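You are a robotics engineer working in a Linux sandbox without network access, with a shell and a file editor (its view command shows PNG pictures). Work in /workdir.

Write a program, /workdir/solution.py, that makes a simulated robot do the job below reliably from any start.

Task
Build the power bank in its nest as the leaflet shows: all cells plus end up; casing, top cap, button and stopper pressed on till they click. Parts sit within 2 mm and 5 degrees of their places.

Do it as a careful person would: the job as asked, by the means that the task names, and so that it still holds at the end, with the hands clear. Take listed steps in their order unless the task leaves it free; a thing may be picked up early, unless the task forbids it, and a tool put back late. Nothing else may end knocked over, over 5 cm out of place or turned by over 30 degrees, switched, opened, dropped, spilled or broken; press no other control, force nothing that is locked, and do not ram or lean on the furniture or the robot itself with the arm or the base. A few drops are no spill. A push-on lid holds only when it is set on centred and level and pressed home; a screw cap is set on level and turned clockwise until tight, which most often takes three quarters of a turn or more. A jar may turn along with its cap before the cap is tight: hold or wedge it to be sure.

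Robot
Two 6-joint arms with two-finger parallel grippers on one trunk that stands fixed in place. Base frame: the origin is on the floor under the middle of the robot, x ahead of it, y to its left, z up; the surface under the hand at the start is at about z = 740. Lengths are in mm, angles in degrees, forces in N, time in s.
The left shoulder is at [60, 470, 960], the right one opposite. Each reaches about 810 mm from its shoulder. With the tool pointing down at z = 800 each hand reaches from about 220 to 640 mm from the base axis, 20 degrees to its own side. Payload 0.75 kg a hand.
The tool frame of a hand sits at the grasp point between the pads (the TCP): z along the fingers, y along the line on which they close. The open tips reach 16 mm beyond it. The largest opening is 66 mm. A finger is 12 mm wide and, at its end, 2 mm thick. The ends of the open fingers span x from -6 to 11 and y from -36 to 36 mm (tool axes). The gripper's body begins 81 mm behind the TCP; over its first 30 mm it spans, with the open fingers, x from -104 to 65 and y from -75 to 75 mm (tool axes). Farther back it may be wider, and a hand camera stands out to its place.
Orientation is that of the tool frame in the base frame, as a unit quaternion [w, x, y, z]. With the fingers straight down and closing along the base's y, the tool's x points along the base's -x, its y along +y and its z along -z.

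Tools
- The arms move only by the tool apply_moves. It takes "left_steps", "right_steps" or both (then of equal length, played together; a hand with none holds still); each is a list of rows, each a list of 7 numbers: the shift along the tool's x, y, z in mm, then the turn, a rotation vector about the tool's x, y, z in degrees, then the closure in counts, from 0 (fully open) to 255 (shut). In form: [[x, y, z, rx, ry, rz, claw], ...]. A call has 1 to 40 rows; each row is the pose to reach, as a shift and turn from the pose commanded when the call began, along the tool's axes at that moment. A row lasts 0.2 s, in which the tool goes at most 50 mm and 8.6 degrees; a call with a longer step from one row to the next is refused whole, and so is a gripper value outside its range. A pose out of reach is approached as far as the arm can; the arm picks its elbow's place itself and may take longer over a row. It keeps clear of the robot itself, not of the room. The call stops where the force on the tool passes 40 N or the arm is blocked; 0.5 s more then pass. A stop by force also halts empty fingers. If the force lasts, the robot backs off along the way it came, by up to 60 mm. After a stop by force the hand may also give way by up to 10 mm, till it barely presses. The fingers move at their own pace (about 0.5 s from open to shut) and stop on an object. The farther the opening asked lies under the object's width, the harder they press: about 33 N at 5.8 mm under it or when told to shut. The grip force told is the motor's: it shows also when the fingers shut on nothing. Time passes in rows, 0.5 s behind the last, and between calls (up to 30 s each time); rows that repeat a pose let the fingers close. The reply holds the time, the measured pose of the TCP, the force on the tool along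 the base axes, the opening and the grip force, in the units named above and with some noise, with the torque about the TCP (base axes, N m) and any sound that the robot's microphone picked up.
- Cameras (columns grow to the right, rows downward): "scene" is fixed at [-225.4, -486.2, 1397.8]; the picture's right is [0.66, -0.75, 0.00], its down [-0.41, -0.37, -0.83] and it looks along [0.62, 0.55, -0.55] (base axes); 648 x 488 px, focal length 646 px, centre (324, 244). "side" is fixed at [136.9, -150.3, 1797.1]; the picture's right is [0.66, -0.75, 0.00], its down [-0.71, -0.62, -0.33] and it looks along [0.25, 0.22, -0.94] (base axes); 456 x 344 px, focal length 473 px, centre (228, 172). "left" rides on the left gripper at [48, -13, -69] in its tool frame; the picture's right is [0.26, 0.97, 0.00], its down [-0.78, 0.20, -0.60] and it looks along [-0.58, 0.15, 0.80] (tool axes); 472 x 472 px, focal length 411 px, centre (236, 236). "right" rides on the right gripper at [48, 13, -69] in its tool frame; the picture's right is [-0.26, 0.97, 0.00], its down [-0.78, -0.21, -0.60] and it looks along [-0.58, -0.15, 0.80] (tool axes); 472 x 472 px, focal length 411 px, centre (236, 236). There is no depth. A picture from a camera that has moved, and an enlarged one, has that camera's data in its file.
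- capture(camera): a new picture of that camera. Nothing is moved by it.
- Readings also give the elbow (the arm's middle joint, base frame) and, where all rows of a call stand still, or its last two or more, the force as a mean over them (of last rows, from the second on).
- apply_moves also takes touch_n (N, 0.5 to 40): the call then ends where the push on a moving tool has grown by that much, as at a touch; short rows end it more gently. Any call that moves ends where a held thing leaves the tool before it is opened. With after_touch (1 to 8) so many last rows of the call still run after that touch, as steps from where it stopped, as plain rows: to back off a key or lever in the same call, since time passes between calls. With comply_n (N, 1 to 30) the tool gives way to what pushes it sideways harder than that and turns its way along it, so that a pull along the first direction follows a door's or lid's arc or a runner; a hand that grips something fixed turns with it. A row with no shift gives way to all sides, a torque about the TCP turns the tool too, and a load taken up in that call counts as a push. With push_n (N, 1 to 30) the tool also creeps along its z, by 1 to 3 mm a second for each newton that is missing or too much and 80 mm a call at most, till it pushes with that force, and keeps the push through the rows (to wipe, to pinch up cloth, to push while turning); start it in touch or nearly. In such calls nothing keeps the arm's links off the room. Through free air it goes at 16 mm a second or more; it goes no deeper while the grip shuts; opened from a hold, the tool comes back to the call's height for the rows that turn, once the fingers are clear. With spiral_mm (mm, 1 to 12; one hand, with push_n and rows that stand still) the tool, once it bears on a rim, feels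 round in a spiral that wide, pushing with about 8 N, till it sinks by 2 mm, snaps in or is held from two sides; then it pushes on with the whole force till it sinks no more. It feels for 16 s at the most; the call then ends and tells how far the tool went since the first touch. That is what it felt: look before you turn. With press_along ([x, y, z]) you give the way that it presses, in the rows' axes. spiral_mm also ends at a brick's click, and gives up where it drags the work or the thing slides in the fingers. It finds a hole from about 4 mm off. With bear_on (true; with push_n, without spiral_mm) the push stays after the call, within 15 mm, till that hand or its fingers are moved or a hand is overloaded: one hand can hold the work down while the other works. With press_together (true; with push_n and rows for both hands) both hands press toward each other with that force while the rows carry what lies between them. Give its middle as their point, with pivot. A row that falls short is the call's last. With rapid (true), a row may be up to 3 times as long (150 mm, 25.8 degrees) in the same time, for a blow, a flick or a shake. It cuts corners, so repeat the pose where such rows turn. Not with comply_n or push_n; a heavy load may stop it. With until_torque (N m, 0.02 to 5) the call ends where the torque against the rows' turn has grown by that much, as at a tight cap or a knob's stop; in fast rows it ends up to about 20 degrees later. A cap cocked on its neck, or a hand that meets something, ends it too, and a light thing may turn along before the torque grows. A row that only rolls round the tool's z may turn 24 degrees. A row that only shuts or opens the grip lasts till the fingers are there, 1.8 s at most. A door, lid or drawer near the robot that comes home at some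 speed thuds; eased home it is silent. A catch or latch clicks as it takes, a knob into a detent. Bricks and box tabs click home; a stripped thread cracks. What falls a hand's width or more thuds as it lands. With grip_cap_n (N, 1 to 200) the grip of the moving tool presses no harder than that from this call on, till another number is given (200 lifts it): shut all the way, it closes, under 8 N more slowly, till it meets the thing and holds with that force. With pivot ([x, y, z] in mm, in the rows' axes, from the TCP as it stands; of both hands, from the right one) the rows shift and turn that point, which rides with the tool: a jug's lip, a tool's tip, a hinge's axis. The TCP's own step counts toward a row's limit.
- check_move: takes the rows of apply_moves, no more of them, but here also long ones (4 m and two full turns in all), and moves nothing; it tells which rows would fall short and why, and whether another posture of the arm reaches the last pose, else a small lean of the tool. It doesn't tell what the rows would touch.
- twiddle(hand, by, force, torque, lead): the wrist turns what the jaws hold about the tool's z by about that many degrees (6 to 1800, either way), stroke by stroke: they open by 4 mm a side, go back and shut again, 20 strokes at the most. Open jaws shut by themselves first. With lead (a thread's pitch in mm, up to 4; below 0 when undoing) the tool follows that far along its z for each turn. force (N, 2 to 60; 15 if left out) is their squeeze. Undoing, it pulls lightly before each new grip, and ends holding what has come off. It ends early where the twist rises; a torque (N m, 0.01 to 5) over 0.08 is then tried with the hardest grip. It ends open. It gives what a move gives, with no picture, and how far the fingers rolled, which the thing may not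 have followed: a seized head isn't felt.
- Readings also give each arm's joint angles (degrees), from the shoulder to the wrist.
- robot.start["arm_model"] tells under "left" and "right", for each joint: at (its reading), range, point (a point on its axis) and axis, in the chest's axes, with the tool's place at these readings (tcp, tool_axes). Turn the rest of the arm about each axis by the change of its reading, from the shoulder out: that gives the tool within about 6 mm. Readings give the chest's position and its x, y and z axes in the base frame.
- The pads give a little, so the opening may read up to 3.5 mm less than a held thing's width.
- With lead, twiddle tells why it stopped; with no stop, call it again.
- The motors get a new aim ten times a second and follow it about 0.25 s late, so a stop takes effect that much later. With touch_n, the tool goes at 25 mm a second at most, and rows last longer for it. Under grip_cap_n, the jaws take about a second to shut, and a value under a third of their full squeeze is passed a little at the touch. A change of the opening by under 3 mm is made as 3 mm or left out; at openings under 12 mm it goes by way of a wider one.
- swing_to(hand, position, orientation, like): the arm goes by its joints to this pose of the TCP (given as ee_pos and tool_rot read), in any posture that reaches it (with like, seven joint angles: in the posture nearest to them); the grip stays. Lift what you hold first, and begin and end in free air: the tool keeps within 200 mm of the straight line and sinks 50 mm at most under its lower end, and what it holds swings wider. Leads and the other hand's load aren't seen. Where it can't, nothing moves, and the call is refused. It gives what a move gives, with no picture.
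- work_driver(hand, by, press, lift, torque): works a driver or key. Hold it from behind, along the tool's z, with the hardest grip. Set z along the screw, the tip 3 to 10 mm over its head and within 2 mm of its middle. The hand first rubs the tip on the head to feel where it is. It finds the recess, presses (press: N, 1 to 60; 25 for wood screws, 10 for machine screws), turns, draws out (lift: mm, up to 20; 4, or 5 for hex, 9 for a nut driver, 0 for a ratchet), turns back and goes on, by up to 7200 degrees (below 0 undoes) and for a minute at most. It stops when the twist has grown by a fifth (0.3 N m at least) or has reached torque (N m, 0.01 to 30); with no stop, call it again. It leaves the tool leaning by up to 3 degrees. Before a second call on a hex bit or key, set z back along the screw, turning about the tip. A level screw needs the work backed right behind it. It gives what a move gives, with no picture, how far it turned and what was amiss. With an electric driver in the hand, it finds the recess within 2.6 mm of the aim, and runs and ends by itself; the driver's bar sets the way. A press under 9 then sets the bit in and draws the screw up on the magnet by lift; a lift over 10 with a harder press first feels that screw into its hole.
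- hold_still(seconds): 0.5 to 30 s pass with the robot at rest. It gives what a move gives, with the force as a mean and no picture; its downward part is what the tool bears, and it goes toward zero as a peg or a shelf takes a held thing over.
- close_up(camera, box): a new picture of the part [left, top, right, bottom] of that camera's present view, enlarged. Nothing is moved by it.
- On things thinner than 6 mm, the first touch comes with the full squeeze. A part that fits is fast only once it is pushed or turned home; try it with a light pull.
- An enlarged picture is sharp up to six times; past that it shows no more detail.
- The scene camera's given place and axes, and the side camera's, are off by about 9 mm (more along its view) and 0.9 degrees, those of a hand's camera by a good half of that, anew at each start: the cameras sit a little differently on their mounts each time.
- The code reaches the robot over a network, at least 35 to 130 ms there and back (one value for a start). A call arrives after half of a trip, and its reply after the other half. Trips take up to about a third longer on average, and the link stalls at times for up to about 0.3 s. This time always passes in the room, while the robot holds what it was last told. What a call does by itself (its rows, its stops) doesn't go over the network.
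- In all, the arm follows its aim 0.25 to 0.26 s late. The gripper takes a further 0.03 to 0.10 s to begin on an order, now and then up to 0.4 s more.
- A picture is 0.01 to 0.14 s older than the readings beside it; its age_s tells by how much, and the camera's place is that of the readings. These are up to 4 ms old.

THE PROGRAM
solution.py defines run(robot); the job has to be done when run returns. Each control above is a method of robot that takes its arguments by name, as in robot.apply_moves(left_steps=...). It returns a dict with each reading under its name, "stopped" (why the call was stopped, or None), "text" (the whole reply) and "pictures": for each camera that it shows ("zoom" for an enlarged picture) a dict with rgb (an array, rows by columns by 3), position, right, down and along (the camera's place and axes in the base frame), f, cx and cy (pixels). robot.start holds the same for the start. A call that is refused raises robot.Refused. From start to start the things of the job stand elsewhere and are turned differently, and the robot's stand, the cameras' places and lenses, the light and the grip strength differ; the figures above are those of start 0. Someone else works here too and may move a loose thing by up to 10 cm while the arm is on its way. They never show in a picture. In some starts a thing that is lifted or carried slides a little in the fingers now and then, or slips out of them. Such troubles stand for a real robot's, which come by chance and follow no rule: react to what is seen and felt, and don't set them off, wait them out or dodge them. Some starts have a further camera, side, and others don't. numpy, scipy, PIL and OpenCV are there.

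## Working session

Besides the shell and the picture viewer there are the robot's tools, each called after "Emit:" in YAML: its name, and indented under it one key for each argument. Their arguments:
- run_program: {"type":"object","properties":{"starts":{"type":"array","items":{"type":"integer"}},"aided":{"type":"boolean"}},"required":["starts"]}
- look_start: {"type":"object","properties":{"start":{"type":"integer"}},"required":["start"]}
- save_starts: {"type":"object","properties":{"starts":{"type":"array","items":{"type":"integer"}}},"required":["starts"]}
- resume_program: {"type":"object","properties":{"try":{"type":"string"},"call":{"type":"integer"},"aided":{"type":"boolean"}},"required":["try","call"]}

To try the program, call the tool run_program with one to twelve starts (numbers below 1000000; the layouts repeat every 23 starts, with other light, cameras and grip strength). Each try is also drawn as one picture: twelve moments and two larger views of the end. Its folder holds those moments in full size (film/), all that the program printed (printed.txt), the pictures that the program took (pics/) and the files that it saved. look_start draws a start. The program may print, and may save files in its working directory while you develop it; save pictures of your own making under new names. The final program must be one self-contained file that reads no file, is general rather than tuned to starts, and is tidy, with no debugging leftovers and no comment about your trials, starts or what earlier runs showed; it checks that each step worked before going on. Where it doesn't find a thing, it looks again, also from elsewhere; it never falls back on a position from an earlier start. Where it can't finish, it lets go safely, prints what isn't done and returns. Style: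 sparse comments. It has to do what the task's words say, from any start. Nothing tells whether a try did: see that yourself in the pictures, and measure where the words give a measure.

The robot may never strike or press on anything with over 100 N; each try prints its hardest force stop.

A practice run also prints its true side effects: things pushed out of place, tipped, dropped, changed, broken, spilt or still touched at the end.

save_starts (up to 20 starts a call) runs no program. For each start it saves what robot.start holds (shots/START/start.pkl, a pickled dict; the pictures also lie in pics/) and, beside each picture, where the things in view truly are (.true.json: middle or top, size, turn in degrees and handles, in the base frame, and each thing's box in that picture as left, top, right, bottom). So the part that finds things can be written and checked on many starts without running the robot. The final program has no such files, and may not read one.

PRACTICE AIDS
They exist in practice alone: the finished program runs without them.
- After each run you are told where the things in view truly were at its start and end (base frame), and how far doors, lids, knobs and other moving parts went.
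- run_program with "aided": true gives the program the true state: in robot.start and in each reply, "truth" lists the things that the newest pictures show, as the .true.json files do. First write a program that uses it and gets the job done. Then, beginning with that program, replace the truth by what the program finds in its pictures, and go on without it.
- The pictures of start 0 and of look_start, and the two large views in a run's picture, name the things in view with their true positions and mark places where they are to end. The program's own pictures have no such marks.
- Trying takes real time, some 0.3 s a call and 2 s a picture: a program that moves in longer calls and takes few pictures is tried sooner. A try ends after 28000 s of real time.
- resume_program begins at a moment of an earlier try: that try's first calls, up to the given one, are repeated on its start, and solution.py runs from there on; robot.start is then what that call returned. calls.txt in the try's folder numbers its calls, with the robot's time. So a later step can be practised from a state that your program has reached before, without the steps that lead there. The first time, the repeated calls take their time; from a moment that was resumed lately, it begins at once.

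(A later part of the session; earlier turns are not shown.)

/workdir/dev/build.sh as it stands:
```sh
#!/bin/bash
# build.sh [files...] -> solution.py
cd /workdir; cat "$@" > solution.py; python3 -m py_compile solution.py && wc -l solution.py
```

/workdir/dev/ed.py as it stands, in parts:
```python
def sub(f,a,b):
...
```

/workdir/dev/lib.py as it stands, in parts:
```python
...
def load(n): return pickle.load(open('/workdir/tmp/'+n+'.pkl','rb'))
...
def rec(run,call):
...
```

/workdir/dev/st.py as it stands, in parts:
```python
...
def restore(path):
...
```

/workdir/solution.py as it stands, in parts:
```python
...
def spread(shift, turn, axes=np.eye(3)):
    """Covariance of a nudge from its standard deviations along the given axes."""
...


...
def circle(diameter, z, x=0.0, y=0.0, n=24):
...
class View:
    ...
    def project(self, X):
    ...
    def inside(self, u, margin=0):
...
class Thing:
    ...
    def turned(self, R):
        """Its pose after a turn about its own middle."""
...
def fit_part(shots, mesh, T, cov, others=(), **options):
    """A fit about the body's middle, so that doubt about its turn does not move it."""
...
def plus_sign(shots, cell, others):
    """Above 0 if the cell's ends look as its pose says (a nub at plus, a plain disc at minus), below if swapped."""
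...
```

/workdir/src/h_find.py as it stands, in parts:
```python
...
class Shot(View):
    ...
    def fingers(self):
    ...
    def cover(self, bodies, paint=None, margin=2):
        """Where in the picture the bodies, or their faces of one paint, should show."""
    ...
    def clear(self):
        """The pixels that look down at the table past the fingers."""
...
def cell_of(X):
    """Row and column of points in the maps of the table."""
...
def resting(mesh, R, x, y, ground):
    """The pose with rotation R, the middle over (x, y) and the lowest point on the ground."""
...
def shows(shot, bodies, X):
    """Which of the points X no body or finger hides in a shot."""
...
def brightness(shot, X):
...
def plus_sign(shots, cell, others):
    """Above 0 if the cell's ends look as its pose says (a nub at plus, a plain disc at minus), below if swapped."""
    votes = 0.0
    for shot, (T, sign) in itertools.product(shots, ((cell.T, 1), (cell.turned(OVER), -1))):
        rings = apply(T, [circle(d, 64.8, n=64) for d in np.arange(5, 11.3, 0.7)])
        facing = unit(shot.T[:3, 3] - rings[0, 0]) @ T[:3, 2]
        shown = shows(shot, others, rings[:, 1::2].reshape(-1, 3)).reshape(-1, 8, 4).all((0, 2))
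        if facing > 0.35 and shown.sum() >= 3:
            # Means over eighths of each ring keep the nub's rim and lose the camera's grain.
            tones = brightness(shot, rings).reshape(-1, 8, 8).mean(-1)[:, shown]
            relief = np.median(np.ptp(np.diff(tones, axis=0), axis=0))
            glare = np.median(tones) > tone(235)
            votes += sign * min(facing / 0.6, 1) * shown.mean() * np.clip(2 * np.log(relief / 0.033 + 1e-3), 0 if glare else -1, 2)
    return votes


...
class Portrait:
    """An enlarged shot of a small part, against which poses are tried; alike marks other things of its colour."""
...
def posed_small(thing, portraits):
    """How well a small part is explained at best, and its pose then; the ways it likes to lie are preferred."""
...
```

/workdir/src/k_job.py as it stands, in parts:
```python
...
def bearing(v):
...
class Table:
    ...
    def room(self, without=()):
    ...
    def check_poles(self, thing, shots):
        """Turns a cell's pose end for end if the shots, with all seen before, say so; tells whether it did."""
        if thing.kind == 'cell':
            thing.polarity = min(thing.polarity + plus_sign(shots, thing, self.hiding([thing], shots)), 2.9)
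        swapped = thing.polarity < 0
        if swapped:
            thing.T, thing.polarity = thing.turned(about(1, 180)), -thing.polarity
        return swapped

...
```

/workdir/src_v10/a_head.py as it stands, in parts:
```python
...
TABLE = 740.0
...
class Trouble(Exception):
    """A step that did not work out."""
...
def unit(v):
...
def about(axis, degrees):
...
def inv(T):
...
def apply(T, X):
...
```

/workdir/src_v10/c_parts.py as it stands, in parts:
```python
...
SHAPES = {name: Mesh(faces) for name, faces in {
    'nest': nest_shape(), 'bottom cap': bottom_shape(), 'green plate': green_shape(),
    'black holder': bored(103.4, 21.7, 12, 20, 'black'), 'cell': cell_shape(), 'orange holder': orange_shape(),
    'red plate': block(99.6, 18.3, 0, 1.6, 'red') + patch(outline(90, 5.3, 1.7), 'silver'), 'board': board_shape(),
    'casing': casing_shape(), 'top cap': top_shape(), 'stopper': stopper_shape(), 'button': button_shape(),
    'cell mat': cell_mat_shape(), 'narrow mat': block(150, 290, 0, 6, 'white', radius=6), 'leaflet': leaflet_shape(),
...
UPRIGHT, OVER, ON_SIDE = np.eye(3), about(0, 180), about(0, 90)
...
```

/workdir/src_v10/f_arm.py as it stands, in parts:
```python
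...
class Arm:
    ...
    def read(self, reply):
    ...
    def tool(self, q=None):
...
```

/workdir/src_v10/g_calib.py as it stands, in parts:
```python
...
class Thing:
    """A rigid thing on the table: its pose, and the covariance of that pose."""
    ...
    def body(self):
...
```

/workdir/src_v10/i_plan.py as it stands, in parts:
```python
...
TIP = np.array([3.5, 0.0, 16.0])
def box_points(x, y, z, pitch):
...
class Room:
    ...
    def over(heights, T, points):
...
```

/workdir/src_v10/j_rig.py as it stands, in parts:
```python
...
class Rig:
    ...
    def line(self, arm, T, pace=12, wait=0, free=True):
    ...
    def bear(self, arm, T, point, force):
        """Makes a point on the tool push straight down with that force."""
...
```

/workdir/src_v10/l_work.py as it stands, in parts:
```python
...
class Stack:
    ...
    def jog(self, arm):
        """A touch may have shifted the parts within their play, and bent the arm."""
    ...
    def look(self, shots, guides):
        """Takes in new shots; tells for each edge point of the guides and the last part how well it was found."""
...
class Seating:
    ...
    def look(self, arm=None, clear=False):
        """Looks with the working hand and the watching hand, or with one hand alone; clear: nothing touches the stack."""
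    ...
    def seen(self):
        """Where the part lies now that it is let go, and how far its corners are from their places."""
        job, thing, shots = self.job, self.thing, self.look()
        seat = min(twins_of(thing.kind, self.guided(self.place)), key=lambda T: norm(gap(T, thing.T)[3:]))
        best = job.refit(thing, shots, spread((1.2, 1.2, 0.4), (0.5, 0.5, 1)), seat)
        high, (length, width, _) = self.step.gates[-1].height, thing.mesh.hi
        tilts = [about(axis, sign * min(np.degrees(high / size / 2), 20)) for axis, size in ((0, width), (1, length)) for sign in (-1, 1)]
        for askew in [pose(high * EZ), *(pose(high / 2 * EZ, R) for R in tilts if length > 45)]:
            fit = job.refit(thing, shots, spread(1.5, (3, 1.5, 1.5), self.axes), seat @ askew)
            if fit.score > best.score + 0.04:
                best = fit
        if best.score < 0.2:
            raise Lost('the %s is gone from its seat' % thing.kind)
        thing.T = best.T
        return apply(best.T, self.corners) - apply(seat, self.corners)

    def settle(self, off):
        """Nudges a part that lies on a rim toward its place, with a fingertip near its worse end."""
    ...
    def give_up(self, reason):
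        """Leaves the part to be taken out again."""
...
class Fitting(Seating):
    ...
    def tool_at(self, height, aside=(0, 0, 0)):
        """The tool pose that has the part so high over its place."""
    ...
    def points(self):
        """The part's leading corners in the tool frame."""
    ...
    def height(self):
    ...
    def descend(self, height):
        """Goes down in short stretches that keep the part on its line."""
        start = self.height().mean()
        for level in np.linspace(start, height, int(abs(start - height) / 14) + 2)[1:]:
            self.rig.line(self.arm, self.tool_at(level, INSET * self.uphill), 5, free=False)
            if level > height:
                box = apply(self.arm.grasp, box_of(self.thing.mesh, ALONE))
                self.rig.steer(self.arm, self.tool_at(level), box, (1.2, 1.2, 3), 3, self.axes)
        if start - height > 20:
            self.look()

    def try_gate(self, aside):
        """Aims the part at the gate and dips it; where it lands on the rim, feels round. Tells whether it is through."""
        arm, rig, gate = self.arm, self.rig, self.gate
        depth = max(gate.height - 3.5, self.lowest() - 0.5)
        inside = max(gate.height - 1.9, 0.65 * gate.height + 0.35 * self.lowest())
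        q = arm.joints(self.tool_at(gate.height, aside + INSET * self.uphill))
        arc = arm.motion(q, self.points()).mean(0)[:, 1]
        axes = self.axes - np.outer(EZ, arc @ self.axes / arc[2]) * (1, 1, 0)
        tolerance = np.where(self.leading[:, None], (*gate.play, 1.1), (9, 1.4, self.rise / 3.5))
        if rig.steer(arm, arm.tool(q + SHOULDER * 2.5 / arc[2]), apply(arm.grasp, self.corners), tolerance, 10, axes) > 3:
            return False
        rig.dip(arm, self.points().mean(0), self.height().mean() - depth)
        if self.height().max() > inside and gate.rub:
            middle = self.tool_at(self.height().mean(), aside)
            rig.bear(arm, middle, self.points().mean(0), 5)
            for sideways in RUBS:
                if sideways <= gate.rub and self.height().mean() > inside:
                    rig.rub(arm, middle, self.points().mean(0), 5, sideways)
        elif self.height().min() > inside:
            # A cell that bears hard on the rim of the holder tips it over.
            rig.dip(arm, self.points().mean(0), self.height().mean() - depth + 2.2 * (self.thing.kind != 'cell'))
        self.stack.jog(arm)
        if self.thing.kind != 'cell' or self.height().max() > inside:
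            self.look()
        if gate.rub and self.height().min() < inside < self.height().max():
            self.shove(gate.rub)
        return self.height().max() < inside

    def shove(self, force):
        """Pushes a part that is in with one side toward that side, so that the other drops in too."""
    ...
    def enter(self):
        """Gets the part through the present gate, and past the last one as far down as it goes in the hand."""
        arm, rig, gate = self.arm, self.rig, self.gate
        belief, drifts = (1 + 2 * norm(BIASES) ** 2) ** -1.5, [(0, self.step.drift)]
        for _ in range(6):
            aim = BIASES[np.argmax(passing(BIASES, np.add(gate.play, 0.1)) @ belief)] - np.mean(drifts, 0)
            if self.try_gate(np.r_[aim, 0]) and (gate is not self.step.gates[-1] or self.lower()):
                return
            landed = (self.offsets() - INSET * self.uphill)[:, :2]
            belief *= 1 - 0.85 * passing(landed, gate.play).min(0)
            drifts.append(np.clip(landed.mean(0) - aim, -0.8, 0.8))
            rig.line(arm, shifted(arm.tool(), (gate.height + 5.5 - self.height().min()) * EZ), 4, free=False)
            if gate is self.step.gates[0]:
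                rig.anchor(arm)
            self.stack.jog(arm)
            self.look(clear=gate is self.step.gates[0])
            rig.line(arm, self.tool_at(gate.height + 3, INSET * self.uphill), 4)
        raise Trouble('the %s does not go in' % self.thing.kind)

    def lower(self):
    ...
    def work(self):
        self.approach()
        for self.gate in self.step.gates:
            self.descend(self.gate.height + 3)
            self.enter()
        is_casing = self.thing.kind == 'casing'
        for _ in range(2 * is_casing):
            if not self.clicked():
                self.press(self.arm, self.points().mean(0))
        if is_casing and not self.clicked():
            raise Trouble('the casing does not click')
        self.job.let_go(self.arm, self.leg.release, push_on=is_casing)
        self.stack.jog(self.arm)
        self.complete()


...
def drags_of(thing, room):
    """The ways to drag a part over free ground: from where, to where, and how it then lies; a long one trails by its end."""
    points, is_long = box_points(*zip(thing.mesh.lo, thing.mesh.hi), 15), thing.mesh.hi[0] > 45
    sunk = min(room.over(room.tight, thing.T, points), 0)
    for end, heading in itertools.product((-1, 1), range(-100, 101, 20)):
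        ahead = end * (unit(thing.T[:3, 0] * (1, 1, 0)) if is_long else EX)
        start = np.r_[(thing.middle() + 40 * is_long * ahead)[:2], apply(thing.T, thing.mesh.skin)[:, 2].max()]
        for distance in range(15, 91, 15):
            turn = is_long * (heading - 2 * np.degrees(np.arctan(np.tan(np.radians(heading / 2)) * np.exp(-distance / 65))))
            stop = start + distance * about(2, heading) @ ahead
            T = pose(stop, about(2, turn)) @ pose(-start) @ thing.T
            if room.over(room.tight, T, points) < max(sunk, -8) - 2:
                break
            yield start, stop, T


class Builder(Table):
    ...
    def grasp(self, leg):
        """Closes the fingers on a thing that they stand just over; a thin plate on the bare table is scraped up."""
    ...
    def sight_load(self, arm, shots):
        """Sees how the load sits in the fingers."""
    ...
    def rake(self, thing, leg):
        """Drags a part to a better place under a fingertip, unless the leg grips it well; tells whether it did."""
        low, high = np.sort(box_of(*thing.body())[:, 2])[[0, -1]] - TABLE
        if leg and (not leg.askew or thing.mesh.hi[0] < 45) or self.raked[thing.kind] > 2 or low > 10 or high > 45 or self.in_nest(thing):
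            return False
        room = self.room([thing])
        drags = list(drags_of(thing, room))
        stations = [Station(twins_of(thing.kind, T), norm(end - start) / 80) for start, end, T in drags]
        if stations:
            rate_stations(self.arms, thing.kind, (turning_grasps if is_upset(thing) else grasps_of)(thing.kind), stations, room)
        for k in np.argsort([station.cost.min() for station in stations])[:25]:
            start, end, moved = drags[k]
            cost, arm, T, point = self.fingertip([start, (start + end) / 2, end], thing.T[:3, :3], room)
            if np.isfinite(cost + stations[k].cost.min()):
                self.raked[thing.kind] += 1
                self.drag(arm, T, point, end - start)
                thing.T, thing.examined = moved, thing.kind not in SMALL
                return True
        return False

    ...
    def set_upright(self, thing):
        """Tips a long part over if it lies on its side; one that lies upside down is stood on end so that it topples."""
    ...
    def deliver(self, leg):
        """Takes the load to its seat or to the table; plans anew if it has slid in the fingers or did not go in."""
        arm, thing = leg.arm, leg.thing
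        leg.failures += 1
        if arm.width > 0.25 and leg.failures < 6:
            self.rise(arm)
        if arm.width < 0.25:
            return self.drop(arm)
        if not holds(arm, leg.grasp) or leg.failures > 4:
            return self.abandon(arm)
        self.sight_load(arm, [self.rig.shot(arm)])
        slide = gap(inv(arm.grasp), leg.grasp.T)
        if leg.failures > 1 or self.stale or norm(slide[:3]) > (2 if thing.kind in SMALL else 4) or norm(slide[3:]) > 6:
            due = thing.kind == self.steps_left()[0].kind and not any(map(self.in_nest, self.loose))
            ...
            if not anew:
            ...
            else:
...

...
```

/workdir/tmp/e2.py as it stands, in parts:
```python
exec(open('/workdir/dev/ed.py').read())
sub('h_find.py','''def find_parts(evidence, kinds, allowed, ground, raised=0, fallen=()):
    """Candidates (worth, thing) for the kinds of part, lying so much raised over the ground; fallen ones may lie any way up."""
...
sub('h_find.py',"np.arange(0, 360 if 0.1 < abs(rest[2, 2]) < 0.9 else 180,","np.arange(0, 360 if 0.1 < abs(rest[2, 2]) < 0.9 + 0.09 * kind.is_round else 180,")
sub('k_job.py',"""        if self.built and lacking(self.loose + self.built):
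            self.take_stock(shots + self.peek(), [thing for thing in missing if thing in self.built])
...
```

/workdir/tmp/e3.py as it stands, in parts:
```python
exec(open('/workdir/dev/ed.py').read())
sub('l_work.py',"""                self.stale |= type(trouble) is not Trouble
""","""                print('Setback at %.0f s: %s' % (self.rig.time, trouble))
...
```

```bash
cd /workdir; python3 - <<'E'
exec(open('/workdir/dev/ed.py').read())
sub('l_work.py',"""        if gate.rub and self.height().min() < inside < self.height().max():
            self.shove(gate.rub)
        return self.height().max() < inside
""","""        if gate.rub and self.thing.kind == 'casing':
            for _ in range(2):
                if self.height().min() < gate.height - 1 and self.height().max() > inside:
                    self.straighten()
        elif gate.rub and self.height().min() < inside < self.height().max():
            self.shove(gate.rub)
        return self.height().max() < inside

    def straighten(self):
        \"\"\"Sets a tall part level and bears on it; a shove would only swing it round in the fingers.\"\"\"
        self.rig.line(self.arm, self.tool_at(self.height().mean() - 1), 1.5, free=False)
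        self.rig.bear(self.arm, self.tool_at(self.height().mean()), self.points().mean(0), 8)
        self.stack.jog(self.arm)
        self.look()
""")
sub('l_work.py',"""        raise Trouble('the %s does not go in' % self.thing.kind)
""","""        self.back_out('does not go in')

    def back_out(self, reason):
        \"\"\"Draws the part off the stack along its line, to be tried anew.\"\"\"
        if self.gate is not self.step.gates[0]:
            self.look()
            self.descend(self.step.gates[0].height + 6)
        raise Trouble('the %s %s' % (self.thing.kind, reason))
""")
sub('l_work.py',"""            raise Trouble('the casing does not click')
""","""            self.back_out('does not click')
""")
sub('l_work.py','''"""Goes down in short stretches that keep the part on its line."""''','''"""Goes down, or up, in short stretches that keep the part on its line."""''')
sub('l_work.py',"            if level > height:\n","            if level != height:\n")
E
cat dev/t_upset.py | head -50; cat dev/st.py | head -40; grep -n "class Room" -A22 src/i_plan.py; grep -n "def box_points" -A6 src/*.py; ls -d runs/03[5-9]_start* | awk -F_start '{print $0, $2%23}' | awk '$2==8'
```

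```text
exec(open('/workdir/dev/st.py').read())
j=restore('/workdir/runs/037_start87/st/0458.pkl'); j.fallen=set(); j.vain_sights=[]
t=next(t for t in j.loose if t.kind=='orange holder'); rng=np.random.default_rng(int(sys.argv[1]))
def fetch(l):
    Tg=l.start@l.hold; Te=l.end@l.grasp.T
    print('  leg',l.arm.name,'cost %.1f'%l.cost,'askew',l.askew,'at',apply(l.grasp.T,TIP).round(1),'tool z',Tg[:3,2],Te[:3,2],'end',l.end[:3,3].round(),'tilt %.0f'%angle(l.end[:3,2],EZ),'low %.1f'%box_of(l.thing.mesh,l.end)[:,2].min(),l.opening,l.release)
j.fetch=fetch; j.drag=lambda a,T,p,w:print('  drag',a.name,w.round())
j.lose=lambda t:print('  LOSE')
for k in range(7):
    kind=['orange holder','top cap','bottom cap','board','red plate'][k%5]
    j.loose=[x for x in j.loose if x is not t]; j.raked.clear()
    X=j.spots(j.heights(),60,(rng.uniform(330,560),rng.uniform(-300,300)),most=1)[0]; yaw=rng.uniform(0,360)
    t=Thing(kind,resting(SHAPES[kind],about(2,yaw)@(OVER if k!=5 else ON_SIDE),*X)); j.loose.append(t)
    t0=time.time(); print(kind,X,'yaw %.0f'%(yaw%180)); j.set_upright(t); print('  %.1fs'%(time.time()-t0))
exec(open('/workdir/dev/lib.py').read())
import gzip
class _G(dict):
    pass
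def restore(path):
    class U(pickle.Unpickler):
        def persistent_load(s,p): return {'c':lambda:globals()[p[1]],'r':lambda:None,'m':lambda:SHAPES[p[1]],'s':lambda:STEPS[p[1]],'z':lambda:None}[p[0]]()
    return U(gzip.open(path)).load()
55:class Room:
56-    """Height maps of what the hand has to keep off: a tight one for the fingertips, a wide one for the rest."""
57-
58-    def __init__(self, heights, for_tips=None):
59-        self.tight = cv2.dilate(heights if for_tips is None else for_tips, disc(1))
60-        self.wide = cv2.dilate(heights, disc(5))
61-
62-    @staticmethod
63-    def over(heights, T, points):
64-        if T.size > 16 * 1500:
65-            parts = np.array_split(T.reshape(-1, 4, 4), T.size // 16000 + 1)
66-            return np.concatenate([Room.over(heights, some, points) for some in parts]).reshape(T.shape[:-2])
67-        X = apply(T.astype(np.float32), points.astype(np.float32))
68-        return (X[..., 2] - heights[cell_of(X)]).min(-1)
69-
70-    def for_tips(self, T, opening):
71-        return self.over(self.tight, T, opened(FINGER_ENDS, opening))
72-
73-    def for_hand(self, T, opening):
74-        return self.over(self.wide, T, np.r_[opened(FINGER_ROOTS, opening), HAND_BODY])
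75-
76-
77-def strain(q):
src/i_plan.py:9:def box_points(x, y, z, pitch):
src/i_plan.py-10-    axes = [np.linspace(lo, hi, int(np.ceil((hi - lo) / pitch)) + 1) for lo, hi in (x, y, z)]
src/i_plan.py-11-    X = np.array(list(itertools.product(*axes)))
src/i_plan.py-12-    return X[((X == X.min(0)) | (X == X.max(0))).any(1)]
src/i_plan.py-13-
src/i_plan.py-14-
src/i_plan.py-15-def finger_points(depths, pitch):
runs/035_start31 8
runs/037_start77 8
```

```bash
cd /workdir; head -12 dev/lib.py | cut -c1-160; ls runs/037_start77/st | tr '\n' ' ' | cut -c1-400; cat > dev/t_riser.py <<'E'
exec(open('/workdir/dev/st.py').read())
import os
D='/workdir/runs/037_start77/st/'
for f in sorted(os.listdir(D)):
    j=restore(D+f)
    if any(t.kind=='red plate' for t in j.loose) and not any(a.load for a in j.arms) and len(j.built)>=3: keep=j
    if len(j.built)>=9: break
j=keep; j.fallen=set(); j.vain_sights=[]
t0=next(t for t in j.loose if t.kind=='red plate'); print(len(j.built),t0.T[:3,3],bearing(t0.T[:3,0]))
def fetch(l):
    Tg=l.start@l.hold; Te=l.end@l.grasp.T
    print('  leg',l.arm.name,'cost %.1f'%l.cost,'askew',l.askew,'at',apply(l.grasp.T,TIP).round(1),'tool z',Tg[:3,2],Te[:3,2],'end',l.end[:3,3].round(),l.opening,l.release)
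j.fetch=fetch; j.drag=lambda a,T,p,w:print('  drag',a.name,'from',apply(T,p).round(),'by',w.round(),'tool z',T[:3,2].round(2))
j.lose=lambda t:print('  LOSE')
t=t0
for dx,yaw in ((15,0),(17,3),(20,8),(-15,0),(-19,5)):
    j.loose=[x for x in j.loose if x is not t]; j.raked.clear()
    t=Thing('red plate',resting(SHAPES['red plate'],about(2,yaw)@t0.T[:3,:3]@OVER,t0.T[0,3]+dx,t0.T[1,3],TABLE+6)); j.loose.append(t)
    print(dx,yaw,t.T[:3,3].round())
    for k in range(2):
        s=time.time(); before=t.T; j.set_upright(t); print('   %.1fs'%(time.time()-s),'now',t.T[:3,3].round(),round(bearing(t.T[:3,0])))
        if t.T is before: break
E
OMP_NUM_THREADS=1 timeout 100 python3 dev/t_riser.py 2>&1 | tail -40
```

```text
import glob,pickle,time,sys,os,json
for _f in sorted(glob.glob('/workdir/src/*.py')): exec(compile(open(_f).read(),_f,'exec'))
np.set_printoptions(precision=2,suppress=True,linewidth=200)
def load(n): return pickle.load(open('/workdir/tmp/'+n+'.pkl','rb'))
def overlay(view,bodies,others=(),sc=2,g=0.6,crop=True,pad=15,size=None):
    X,u,n,st,_=visible_edges(view,list(bodies),list(others),1500)
    im=np.ascontiguousarray(view.rgb[...,::-1]); im=(255*(im/255.)**g).astype(np.uint8)
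    lo=np.zeros(2,int)
    if crop and len(u):
        lo=np.maximum(u.min(0)-pad,0).astype(int); hi=np.minimum(u.max(0)+pad,view.size).astype(int); im=im[lo[1]:hi[1],lo[0]:hi[0]]
    if size: sc=size/max(im.shape[:2])
    im=cv2.resize(im,None,fx=sc,fy=sc,interpolation=cv2.INTER_CUBIC)
0000.pkl 0043.pkl 0047.pkl 0052.pkl 0054.pkl 0058.pkl 0068.pkl 0077.pkl 0082.pkl 0093.pkl 0119.pkl 0130.pkl 0185.pkl 0196.pkl 0219.pkl 0228.pkl 0249.pkl 0260.pkl 0280.pkl 0289.pkl 0317.pkl 0328.pkl 0348.pkl 0372.pkl 0376.pkl 0399.pkl 0403.pkl 0406.pkl 0416.pkl 0426.pkl 0435.pkl 0456.pkl 0466.pkl 0490.pkl 0508.pkl 0529.pkl 0540.pkl 0560.pkl 0569.pkl 0572.pkl 0573.pkl 0596.pkl 0598.pkl 0607.pkl 0616
9 [ 511.67 -224.06  753.  ] 93.00204428104585
15 0 [ 527. -224.  748.]
  drag right from [ 529. -264.  748.] by [ -9. -29.   0.] tool z [ 0.  0. -1.]
   0.9s now [ 523. -253.  748.] 86
  leg right cost 4.0 askew False at [-24.    0.   -2.4] tool z [ 0.05  0.71 -0.71] [-0.77  0.45 -0.45] end [ 371. -394.  787.] 32.3 32.3
   0.4s now [ 523. -253.  748.] 86
17 3 [ 529. -224.  748.]
  drag right from [ 533. -264.  748.] by [-12.  -9.   0.] tool z [ 0.03 -0.08 -1.  ]
   0.5s now [ 524. -233.  748.] 85
  leg right cost 4.5 askew False at [-38.    0.   -2.4] tool z [ 0.06  0.7  -0.71] [-0.45 -0.77 -0.45] end [ 384. -443.  787.] 32.3 32.3
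   0.4s now [ 524. -233.  748.] 85
20 8 [ 532. -224.  748.]
  leg right cost 5.6 askew False at [-38.    0.   -2.4] tool z [-0.13  0.69 -0.71] [-0.45 -0.77 -0.45] end [ 378. -443.  787.] 25.3 32.3
   0.3s now [ 532. -224.  748.] 101
-15 0 [ 497. -224.  748.]
  drag right from [ 499. -264.  748.] by [ 12. -28.   0.] tool z [ 0.  0. -1.]
   0.6s now [ 503. -252.  748.] 100
  leg right cost 3.9 askew False at [-24.    0.   -2.4] tool z [-0.13  0.7  -0.71] [-0.77  0.45 -0.45] end [ 353. -394.  787.] 32.3 32.3
   0.4s now [ 503. -252.  748.] 100
-19 5 [ 493. -224.  748.]
  drag right from [ 498. -264.  748.] by [  4. -30.   0.] tool z [-0.05 -0.07 -1.  ]
   0.5s now [ 497. -254.  748.] 98
  leg right cost 4.0 askew False at [-24.    0.   -2.6] tool z [-0.1   0.74 -0.67] [-0.61  0.61 -0.5 ] end [ 419. -381.  787.] 32.3 32.3
   0.4s now [ 497. -254.  748.] 98
```

```bash
cd /workdir; python3 - <<'E'
exec(open('/workdir/dev/ed.py').read())
sub('l_work.py',"""    points, is_long = box_points(*zip(thing.mesh.lo, thing.mesh.hi), 15), thing.mesh.hi[0] > 45
    sunk = min(room.over(room.tight, thing.T, points), 0)
""","""    points, is_long = box_points(*zip(thing.mesh.lo, thing.mesh.hi), 6), thing.mesh.hi[0] > 45

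    def overlap(T):
        X = apply(T, points)
        return np.maximum(room.tight[cell_of(X)] - X[:, 2] - 2, 0).sum()

    most = 1.1 * overlap(thing.T) + 5
""")
sub('l_work.py',"""            if room.over(room.tight, T, points) < max(sunk, -8) - 2:
""","""            if overlap(T) > most:
""")
sub('l_work.py',"self.raked[thing.kind] > 2","self.raked[thing.kind] > 4")
E
OMP_NUM_THREADS=1 timeout 100 python3 dev/t_riser.py 2>&1 | tail -40; sed -n '/^def stations_at/,/^def /p' src/i_plan.py
```

```text
9 [ 511.67 -224.06  753.  ] 93.00204428104585
15 0 [ 527. -224.  748.]
  drag right from [ 529. -264.  748.] by [  2. -45.   0.] tool z [ 0.  0. -1.]
   0.7s now [ 529. -269.  748.] 93
  leg right cost 3.9 askew False at [-24.    0.   -2.6] tool z [-0.04  0.74 -0.67] [-0.75  0.43 -0.5 ] end [ 377. -394.  787.] 32.3 32.3
   0.4s now [ 529. -269.  748.] 93
17 3 [ 529. -224.  748.]
  drag right from [ 533. -264.  748.] by [  5. -45.   0.] tool z [ 0.  0. -1.]
   0.5s now [ 533. -269.  748.] 96
  leg right cost 3.9 askew False at [24.   0.  -2.4] tool z [-0.07  0.7  -0.71] [-0.63  0.63 -0.45] end [ 389. -387.  787.] 32.3 32.3
   0.4s now [ 533. -269.  748.] 96
20 8 [ 532. -224.  748.]
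  leg right cost 5.6 askew False at [-38.    0.   -2.4] tool z [-0.13  0.69 -0.71] [-0.45 -0.77 -0.45] end [ 378. -443.  787.] 25.3 32.3
   0.3s now [ 532. -224.  748.] 101
-15 0 [ 497. -224.  748.]
  drag right from [ 499. -264.  748.] by [  2. -30.   0.] tool z [ 0.  0. -1.]
   0.5s now [ 498. -254.  748.] 93
  leg right cost 4.1 askew False at [24.   0.  -2.6] tool z [-0.04  0.74 -0.67] [-0.61  0.61 -0.5 ] end [ 419. -381.  787.] 32.3 32.3
   0.4s now [ 498. -254.  748.] 93
-19 5 [ 493. -224.  748.]
  drag right from [ 498. -264.  748.] by [  4. -30.   0.] tool z [-0.05 -0.07 -1.  ]
   0.6s now [ 497. -254.  748.] 98
  leg right cost 4.0 askew False at [-24.    0.   -2.6] tool z [-0.1   0.74 -0.67] [-0.61  0.61 -0.5 ] end [ 419. -381.  787.] 32.3 32.3
   0.4s now [ 497. -254.  748.] 98
def stations_at(kind, spots, heights):
    """All ways in which a part can lie clear of other things at those spots."""
    mesh, stations = SHAPES[kind], []
    margins, points = [cv2.dilate(heights, disc(radius)) for radius in (5, 9)], box_points(*zip(mesh.lo, mesh.hi), 15)
    rests = [ON_SIDE, OVER] if kind in SMALL else {'casing': [about(0, -90)], 'cell': [ON_SIDE]}.get(kind, [])
    for spot, rest in itertools.product(spots, [UPRIGHT, *rests]):
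        period = 360 if abs(rest[2, 2]) < 0.5 else 1 if KINDS[kind].is_round else 360 // len(twins_of(kind, ALONE))
        toll = 1.0 * (rest is UPRIGHT and kind in SMALL) + 0.5 * (rest is not UPRIGHT)
        for yaw in range(0, period, 15):
            T = resting(mesh, about(2, yaw) @ rest, *spot)
            clear, roomy = (margin[cell_of(apply(T, points))].max() < spot[2] + 0.5 for margin in margins)
            if clear:
                stations.append(Station(twins_of(kind, T), toll + 0.7 * (not roomy)))
    return stations
```

```bash
cd /workdir; grep -n "def rec" -A28 dev/lib.py | cut -c1-220 | head -60; echo 9 20 | OMP_NUM_THREADS=1 xargs -n1 -P2 timeout 100 python3 dev/sim.py 2>&1 | tail -6 | cut -c1-200
```

```text
26:def rectify(view,T,z,xr,yr,s,grid=5,g=0.6):
27-    u=(np.arange(xr[0]*s,xr[1]*s)+.5)/s; v=(np.arange(yr[1]*s,yr[0]*s,-1)-.5)/s
28-    X=apply(T,np.stack(np.broadcast_arrays(u[None],v[:,None],z),-1))
29-    q=(view.project(X)-.5).astype(np.float32)
30-    im=cv2.remap(np.ascontiguousarray(view.rgb[...,::-1]),q[...,0],q[...,1],cv2.INTER_CUBIC); im=(255*(im/255.)**g).astype(np.uint8); o=im.copy()
31-    for a in range(int(np.ceil(xr[0]/grid))*grid,int(xr[1]),grid):
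32-        x=int((a-xr[0])*s); cv2.line(o,(x,0),(x,9999),(0,0,255),1); [cv2.putText(k,str(a),(x+1,10),0,.35,(255,0,0),1) for k in(im,o)]
33-    for a in range(int(np.ceil(yr[0]/grid))*grid,int(yr[1]),grid):
34-        x=int((yr[1]-a)*s); cv2.line(o,(0,x),(9999,x),(0,0,255),1); [cv2.putText(k,str(a),(0,x-1),0,.35,(255,0,0),1) for k in(im,o)]
35-    return cv2.addWeighted(im,.75,o,.25,0)
36-I4=np.eye(4)
37-def survey(s):
38-    f=glob.glob('/workdir/runs/01[678]_start%d/survey.pkl'%s)[0]
39-    st,P,L=pickle.load(open(f,'rb'))
40-    for p in P: p['pic']['rgb']=cv2.imdecode(p['pic']['rgb'],1)
41-    return st,P
42-def shots_of(s):
43-    st,P=survey(s); A=[Arm(n,st) for n in('left','right')]; S=[]
44-    for p in P:
45-        k=int(p['arm']=='right'); A[k].q=p['q'][k]; A[k].width=p['w']; S.append(Shot(p['pic'],A[k])); S[-1].tag=p['tag']
46-    T={}
47-    for p in P:
48-        for t in p['truth']: T[(t['name'],tuple(t['centre']))]=t
49-    return A,S,list(T.values())
50-KIND={'bottom cap':'bottom cap','green contact plate':'green plate','black cell holder':'black holder','round cell':'cell','orange cell holder':'orange holder','red contact plate':'red plate','control board':'board','
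51-def calibrated(s,verbose=False):
52-    A,S,T=shots_of(s)
53-    F=[(sh,sight_nest(sh)) for sh in S[:12]]; F=[x for x in F if x[1]]
54-    nest=Thing('nest',levelled(max(F,key=lambda x:x[1].score)[1].T,750))
--
83:def rec(run,call):
84-    d=pickle.load(open(glob.glob('/workdir/runs/%s/shots/%04d.pkl'%(run,call))[0],'rb'))
85-    v=Shot.__new__(Shot); v.rgb=cv2.imdecode(d['rgb'],1); v.f,v.centre,v.T=d['f'],d['centre'],d['T']; v.size=np.array(v.rgb.shape[1::-1])
86-    F=[(m,T) for a in d['fingers'] for m,T in zip(FINGERS.values(),a)]; v.fingers=lambda:F; v.d=d; v.masks={}; v.balance=np.ones(3,np.float32)
87-    v.all=[(k,T) for k,T in d['things']+d['load']]
88-    v.near=lambda kind,X=None:min((T for k,T in v.all if k==kind),key=lambda T:norm(T[:3,3]-(X if X is not None else [T2 for k2,T2 in v.all if k2=='nest'][0][:3,3])))
89-    v.others=lambda T0:[(SHAPES[k],T) for k,T in v.all if T is not T0 and k not in('leaflet','box','narrow mat','riser') and norm(T[:3,3]-T0[:3,3])<130]
90-    return v
91-def wire(view,bodies,others,box,sc,g=.55):
92-    """magnified crop with thin model edges"""
93-    X,u,n,st,_=visible_edges(view,list(bodies),list(others),6000)
94-    x0,y0,x1,y1=map(int,box); im=np.ascontiguousarray(view.rgb[max(y0,0):y1,max(x0,0):x1,::-1]); im=cv2.resize((255*(im/255.)**g).astype(np.uint8),None,fx=sc,fy=sc,interpolation=cv2.INTER_CUBIC)
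95-    for p in (u-(max(x0,0),max(y0,0)))*sc: cv2.circle(im,(int(p[0]),int(p[1])),1,(0,0,255),-1)
96-    return im
9 casgL*(11) botpL(4) greeL(5) blarR(4) cellR(3) cellR(3) cellR(3) cellR(3) cellR(3) orarL(4) redeR(3) boadR(3) casgL*(6) casgR(3) toppR(3) butnR(3) storR(3) | calls 358 sim 667 pics 170 cpu 18
20 RAKE{'black holder': 1} botpL*(7) botpR(4) greeL*(14) greeR(5) blarR(5) cellL(3) cellR(3) cellR(3) cellR(3) cellR(4) orarR(4) redeR(3) boadR(3) casgL*(14) casgR*(7) casgR(3) toppR(3) butnR(3) storR
```

```bash
cd /workdir; cat > dev/t_pole4.py <<'E'
import sys; sys.path.insert(0,'/workdir/dev')
from lib import *
V=[]
for run in sys.argv[1:]:
    cs=sorted(int(f[:4]) for f in os.listdir('/workdir/runs/%s/shots'%run))
    for c in cs[25:170]:
        d=pickle.load(open('/workdir/runs/%s/shots/%04d.pkl'%(run,c),'rb'))
        L=[T for k,T in d['load'] if k=='cell']
        zoom=d['f']>1200
        if not L and not zoom: continue
        v=rec(run,c)
        if not L:
            L=[T for k,T in v.all if k=='cell' and abs(T[2,2])<0.9 and v.inside(v.project(apply(T,np.array([(0,0,0),(0,0,65.)]))),20).any()]
            if not L: continue
        T0=next(T for k,T in v.all if k=='cell' and np.allclose(T,L[0])); O=v.others(T0)
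        f=fit_part([v],SHAPES['cell'],T0,spread(1.5,1.5),O); t=Thing('cell',f.T); s=plus_sign([v],t,O)
        if s: V.append(s)
        if s and (s<0.6 or not d['load']): print(run,c,'held' if d['load'] else 'lying','fit %.2f vote %.2f'%(f.score,s))
print(len(V),np.percentile(V,[0,5,25,50]))
E
export OMP_NUM_THREADS=1; (timeout 100 python3 dev/t_pole4.py 039_start20{0,1,2,3,4,5} & timeout 100 python3 dev/t_pole4.py 039_start20{6,7,8,9} 039_start21{0,1}; wait) 2>&1 | tail -50; dev/build.sh src/*.py; wc -l solution.py; python3 -m pyflakes solution.py 2>&1 | head; diff solution.py tmp/solution_v10.py | grep -c '^[<>]'; awk 'length>140' solution.py | wc -l
```

```text
039_start204 51 lying fit 0.39 vote 0.94
039_start204 53 lying fit 0.37 vote 0.94
97 [0.65 1.24 2.   2.  ]
039_start206 271 held fit 0.72 vote 0.59
039_start206 316 lying fit 0.01 vote 0.25
039_start207 54 lying fit 0.30 vote 0.27
039_start207 56 lying fit 0.26 vote 0.41
039_start209 336 held fit 0.74 vote 0.54
039_start209 344 held fit 0.74 vote 0.59
039_start209 348 held fit 0.73 vote 0.59
039_start209 415 held fit 0.58 vote 0.46
039_start211 325 held fit 0.60 vote 0.52
039_start211 361 held fit 0.63 vote 0.34
125 [0.25 0.55 1.77 2.  ]
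3072 solution.py
3072 solution.py
python3.13: No module named pyflakes
56
1
```

```bash
cd /workdir; awk 'length>140' solution.py; cat > dev/t_pole5.py <<'E'
import sys; sys.path.insert(0,'/workdir/dev')
from lib import *
I=[]
for run,c in (('039_start207',54),('039_start207',56),('039_start204',51)):
    v=rec(run,c); T0=next(T for k,T in v.all if k=='cell' and abs(T[2,2])<0.9 and v.inside(v.project(apply(T,np.array([(0,0,0),(0,0,65.)]))),20).any()); O=v.others(T0)
    f=fit_part([v],SHAPES['cell'],T0,spread(1.5,1.5),O); im=np.ascontiguousarray(v.rgb[...,::-1])
    for T in (f.T,Thing('cell',f.T).turned(OVER)):
        for d in (5,11.3):
            for p in v.project(apply(T,circle(d,64.8,n=32))): cv2.circle(im,(int(p[0]),int(p[1])),1,(0,0,255),-1)
    I.append(im)
cv2.imwrite('tmp/l.png',np.hstack(I))
E
python3 dev/t_pole5.py; grep -n "polarity\|POLE\|pole" runs/039_start207/log.txt | head
```

```text
        worth, T = posed_small(thing, [Portrait(shot, thing, others, shot.cover([self.nest.body()], colour, 6) | shot.cover(alike, margin=12))
31:[54] poles True 0.8
33:[56] poles False 1.3
198:[181] poles False 3.2
218:[197] poles False 3.2
243:[215] poles False 3.2
262:[230] poles False 3.2
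283:[244] poles False 3.2
302:[259] poles False 3.2
324:[274] poles False 3.2
345:[291] poles False 3.2
```

View /workdir/tmp/l.png

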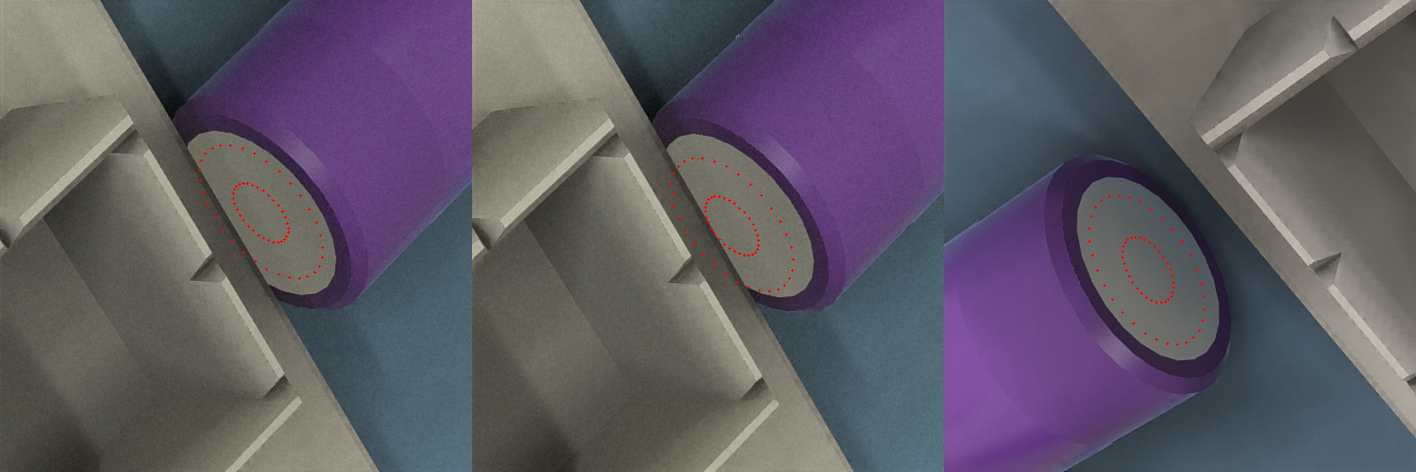

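```bash
cd /workdir; cat > dev/t_pole6.py <<'E'
import sys; sys.path.insert(0,'/workdir/dev')
from lib import *
D=sum((pickle.load(open('tmp/ends%d.pkl'%k,'rb')) for k in (1,2)),[])
def st(v,q):
    t=np.log(v+10.0).reshape(len(v),8,-1).mean(-1); return np.percentile(np.ptp(np.diff(t,axis=0),axis=0),q)
S=np.array([[st(d[3],q) for q in (50,35,25)] for d in D]); o=np.argsort(S[:,0]); glare=np.array([np.median(d[3])>235 for d in D])
minus=np.array([o[k] for k in range(29) if k not in (20,25,28)]); plus=np.array([i for i in o[32:] if not glare[i]])
print('minus',np.percentile(S[minus],[50,80,90,100],axis=0).T*1000); print('plus',np.percentile(S[plus],[0,0.3,1,3,10],axis=0).T*1000)
for run,c in (('039_start207',54),('039_start207',56),('039_start204',51)):
    v=rec(run,c); T0=next(T for k,T in v.all if k=='cell' and abs(T[2,2])<0.9 and v.inside(v.project(apply(T,np.array([(0,0,0),(0,0,65.)]))),20).any()); O=v.others(T0)
    f=fit_part([v],SHAPES['cell'],T0,spread(1.5,1.5),O)
    for T,sg in ((f.T,1),(Thing('cell',f.T).turned(OVER),-1)):
        rings=apply(T,[circle(d,64.8,n=64) for d in np.arange(5,11.3,0.7)])
        if unit(v.T[:3,3]-rings[0,0])@T[:3,2]>0.35:
            print(c,sg,shows(v,O,rings[:,1::2].reshape(-1,3)).reshape(-1,8,4).all((0,2))*1,(1000*np.ptp(np.diff(brightness(v,rings).reshape(-1,8,8).mean(-1),axis=0),axis=0)).round())
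E
python3 dev/t_pole6.py
```

```text
minus [[11.18 18.26 23.82 28.39]
 [ 9.66 15.03 17.53 19.18]
 [ 9.07 14.54 16.27 17.4 ]]
plus [[36.47 51.85 57.43 68.15 84.45]
 [16.8  35.97 43.6  52.58 67.14]
 [13.57 27.92 32.02 40.54 55.94]]
54 -1 [1 1 1 1 1 1 1 1] [ 17. 187. 240.  28.  28.  22.  18.  33.]
56 1 [1 1 1 1 1 1 1 1] [ 24.  13.   9.  29.  55. 306. 347.  68.]
51 -1 [1 1 1 1 1 1 1 1] [10.  6.  7.  6.  8.  8.  9.  9.]
```

```bash
cd /workdir; python3 - <<'E'
exec(open('/workdir/dev/ed.py').read())
sub('h_find.py',"circle(d, 64.8, n=64) for d in np.arange(5, 11.3, 0.7)])","circle(d, 64.8, n=64) for d in np.linspace(4.8, 10.8, 27)])")
sub('h_find.py',"shows(shot, others, rings[:, 1::2].reshape(-1, 3))","shows(shot, others, rings[::2, 1::2].reshape(-1, 3))")
sub('h_find.py',"""            # Means over eighths of each ring keep the nub's rim and lose the camera's grain.
            tones = brightness(shot, rings).reshape(-1, 8, 8).mean(-1)[:, shown]
            relief = np.median(np.ptp(np.diff(tones, axis=0), axis=0))
""","""            # Means along arcs lose the camera's grain; the nub's rim shows all round, a stray edge only in places.
            tones = brightness(shot, rings).reshape(9, 3, 8, 8).mean((1, 3))[:, shown]
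            relief = np.percentile(np.ptp(np.diff(tones, axis=0), axis=0), 25)
""")
sub('h_find.py',"relief / 0.033 + 1e-3","relief / 0.022 + 1e-3")
sub('k_job.py',"shots)), 2.9)","shots)), 2.4)")
sub('l_work.py',"""        thing.T = best.T
        return apply(best.T, self.corners)""","""        thing.T = best.T
        if job.check_poles(thing, shots):
            self.give_up('is upside down')
        return apply(best.T, self.corners)""")
sub('l_work.py',"""        self.sight_load(arm, [self.rig.shot(arm)])
        slide =""","""        shots = [self.rig.shot(arm)]
        self.sight_load(arm, shots)
        if self.check_poles(thing, shots):
            arm.grasp = inv(arm.tool()) @ thing.T
        slide =""")
E
grep -n "posed_small(thing, \[Portrait" -B3 -A2 src/k_job.py
python3 - <<'E'
exec(open('/workdir/dev/ed.py').read())
sub('k_job.py',"""        worth, T = posed_small(thing, [Portrait(shot, thing, others, shot.cover([self.nest.body()], colour, 6) | shot.cover(alike, margin=12))
                                       for shot in shots])
""","""        masks = [shot.cover([self.nest.body()], colour, 6) | shot.cover(alike, margin=12) for shot in shots]
        worth, T = posed_small(thing, [Portrait(shot, thing, others, mask) for shot, mask in zip(shots, masks)])
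""")
E
export OMP_NUM_THREADS=1; sed -i 's/s<0.6 or/s<0.5 or/' dev/t_pole4.py; (timeout 100 python3 dev/t_pole4.py 039_start20{0,1,2,3,4,5} 038_start* & timeout 100 python3 dev/t_pole4.py 039_start20{6,7,8,9} 039_start21{0,1}; wait) 2>&1 | tail -50; python3 dev/poles.py tmp/p39.png runs/039_start2{00,02,03,04,05,07,08,09,10,11}
```

```text
265-                raise Trouble('the %s cannot be looked at' % thing.kind)
266-        colour, others = KINDS[thing.kind].colour, self.hiding([thing], shots)
267-        alike = [t.body() for t in self.loose + self.built if t is not thing and KINDS[t.kind].colour == colour]
268:        worth, T = posed_small(thing, [Portrait(shot, thing, others, shot.cover([self.nest.body()], colour, 6) | shot.cover(alike, margin=12))
269-                                       for shot in shots])
270-        if worth < 0.2 / (1 + self.misses(thing)):
039_start204 51 lying fit 0.39 vote 0.94
039_start204 53 lying fit 0.37 vote 0.94
Traceback (most recent call last):
  File "/workdir/dev/t_pole4.py", line 5, in <module>
    cs=sorted(int(f[:4]) for f in os.listdir('/workdir/runs/%s/shots'%run))
                                  ~~~~~~~~~~^^^^^^^^^^^^^^^^^^^^^^^^^^^^^^
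FileNotFoundError: [Errno 2] No such file or directory: '/workdir/runs/038_start*/shots'
039_start206 316 lying fit 0.01 vote 0.07
039_start207 54 lying fit 0.30 vote 0.85
039_start207 56 lying fit 0.26 vote -0.68
039_start208 346 held fit 0.46 vote 0.48
039_start209 336 held fit 0.74 vote 0.19
039_start209 344 held fit 0.74 vote 0.15
039_start209 348 held fit 0.73 vote -0.04
039_start209 415 held fit 0.58 vote 0.49
039_start210 276 held fit 0.61 vote 0.02
039_start211 293 held fit 0.72 vote 0.19
039_start211 361 held fit 0.63 vote 0.49
125 [-0.68  0.25  1.71  2.  ]
```

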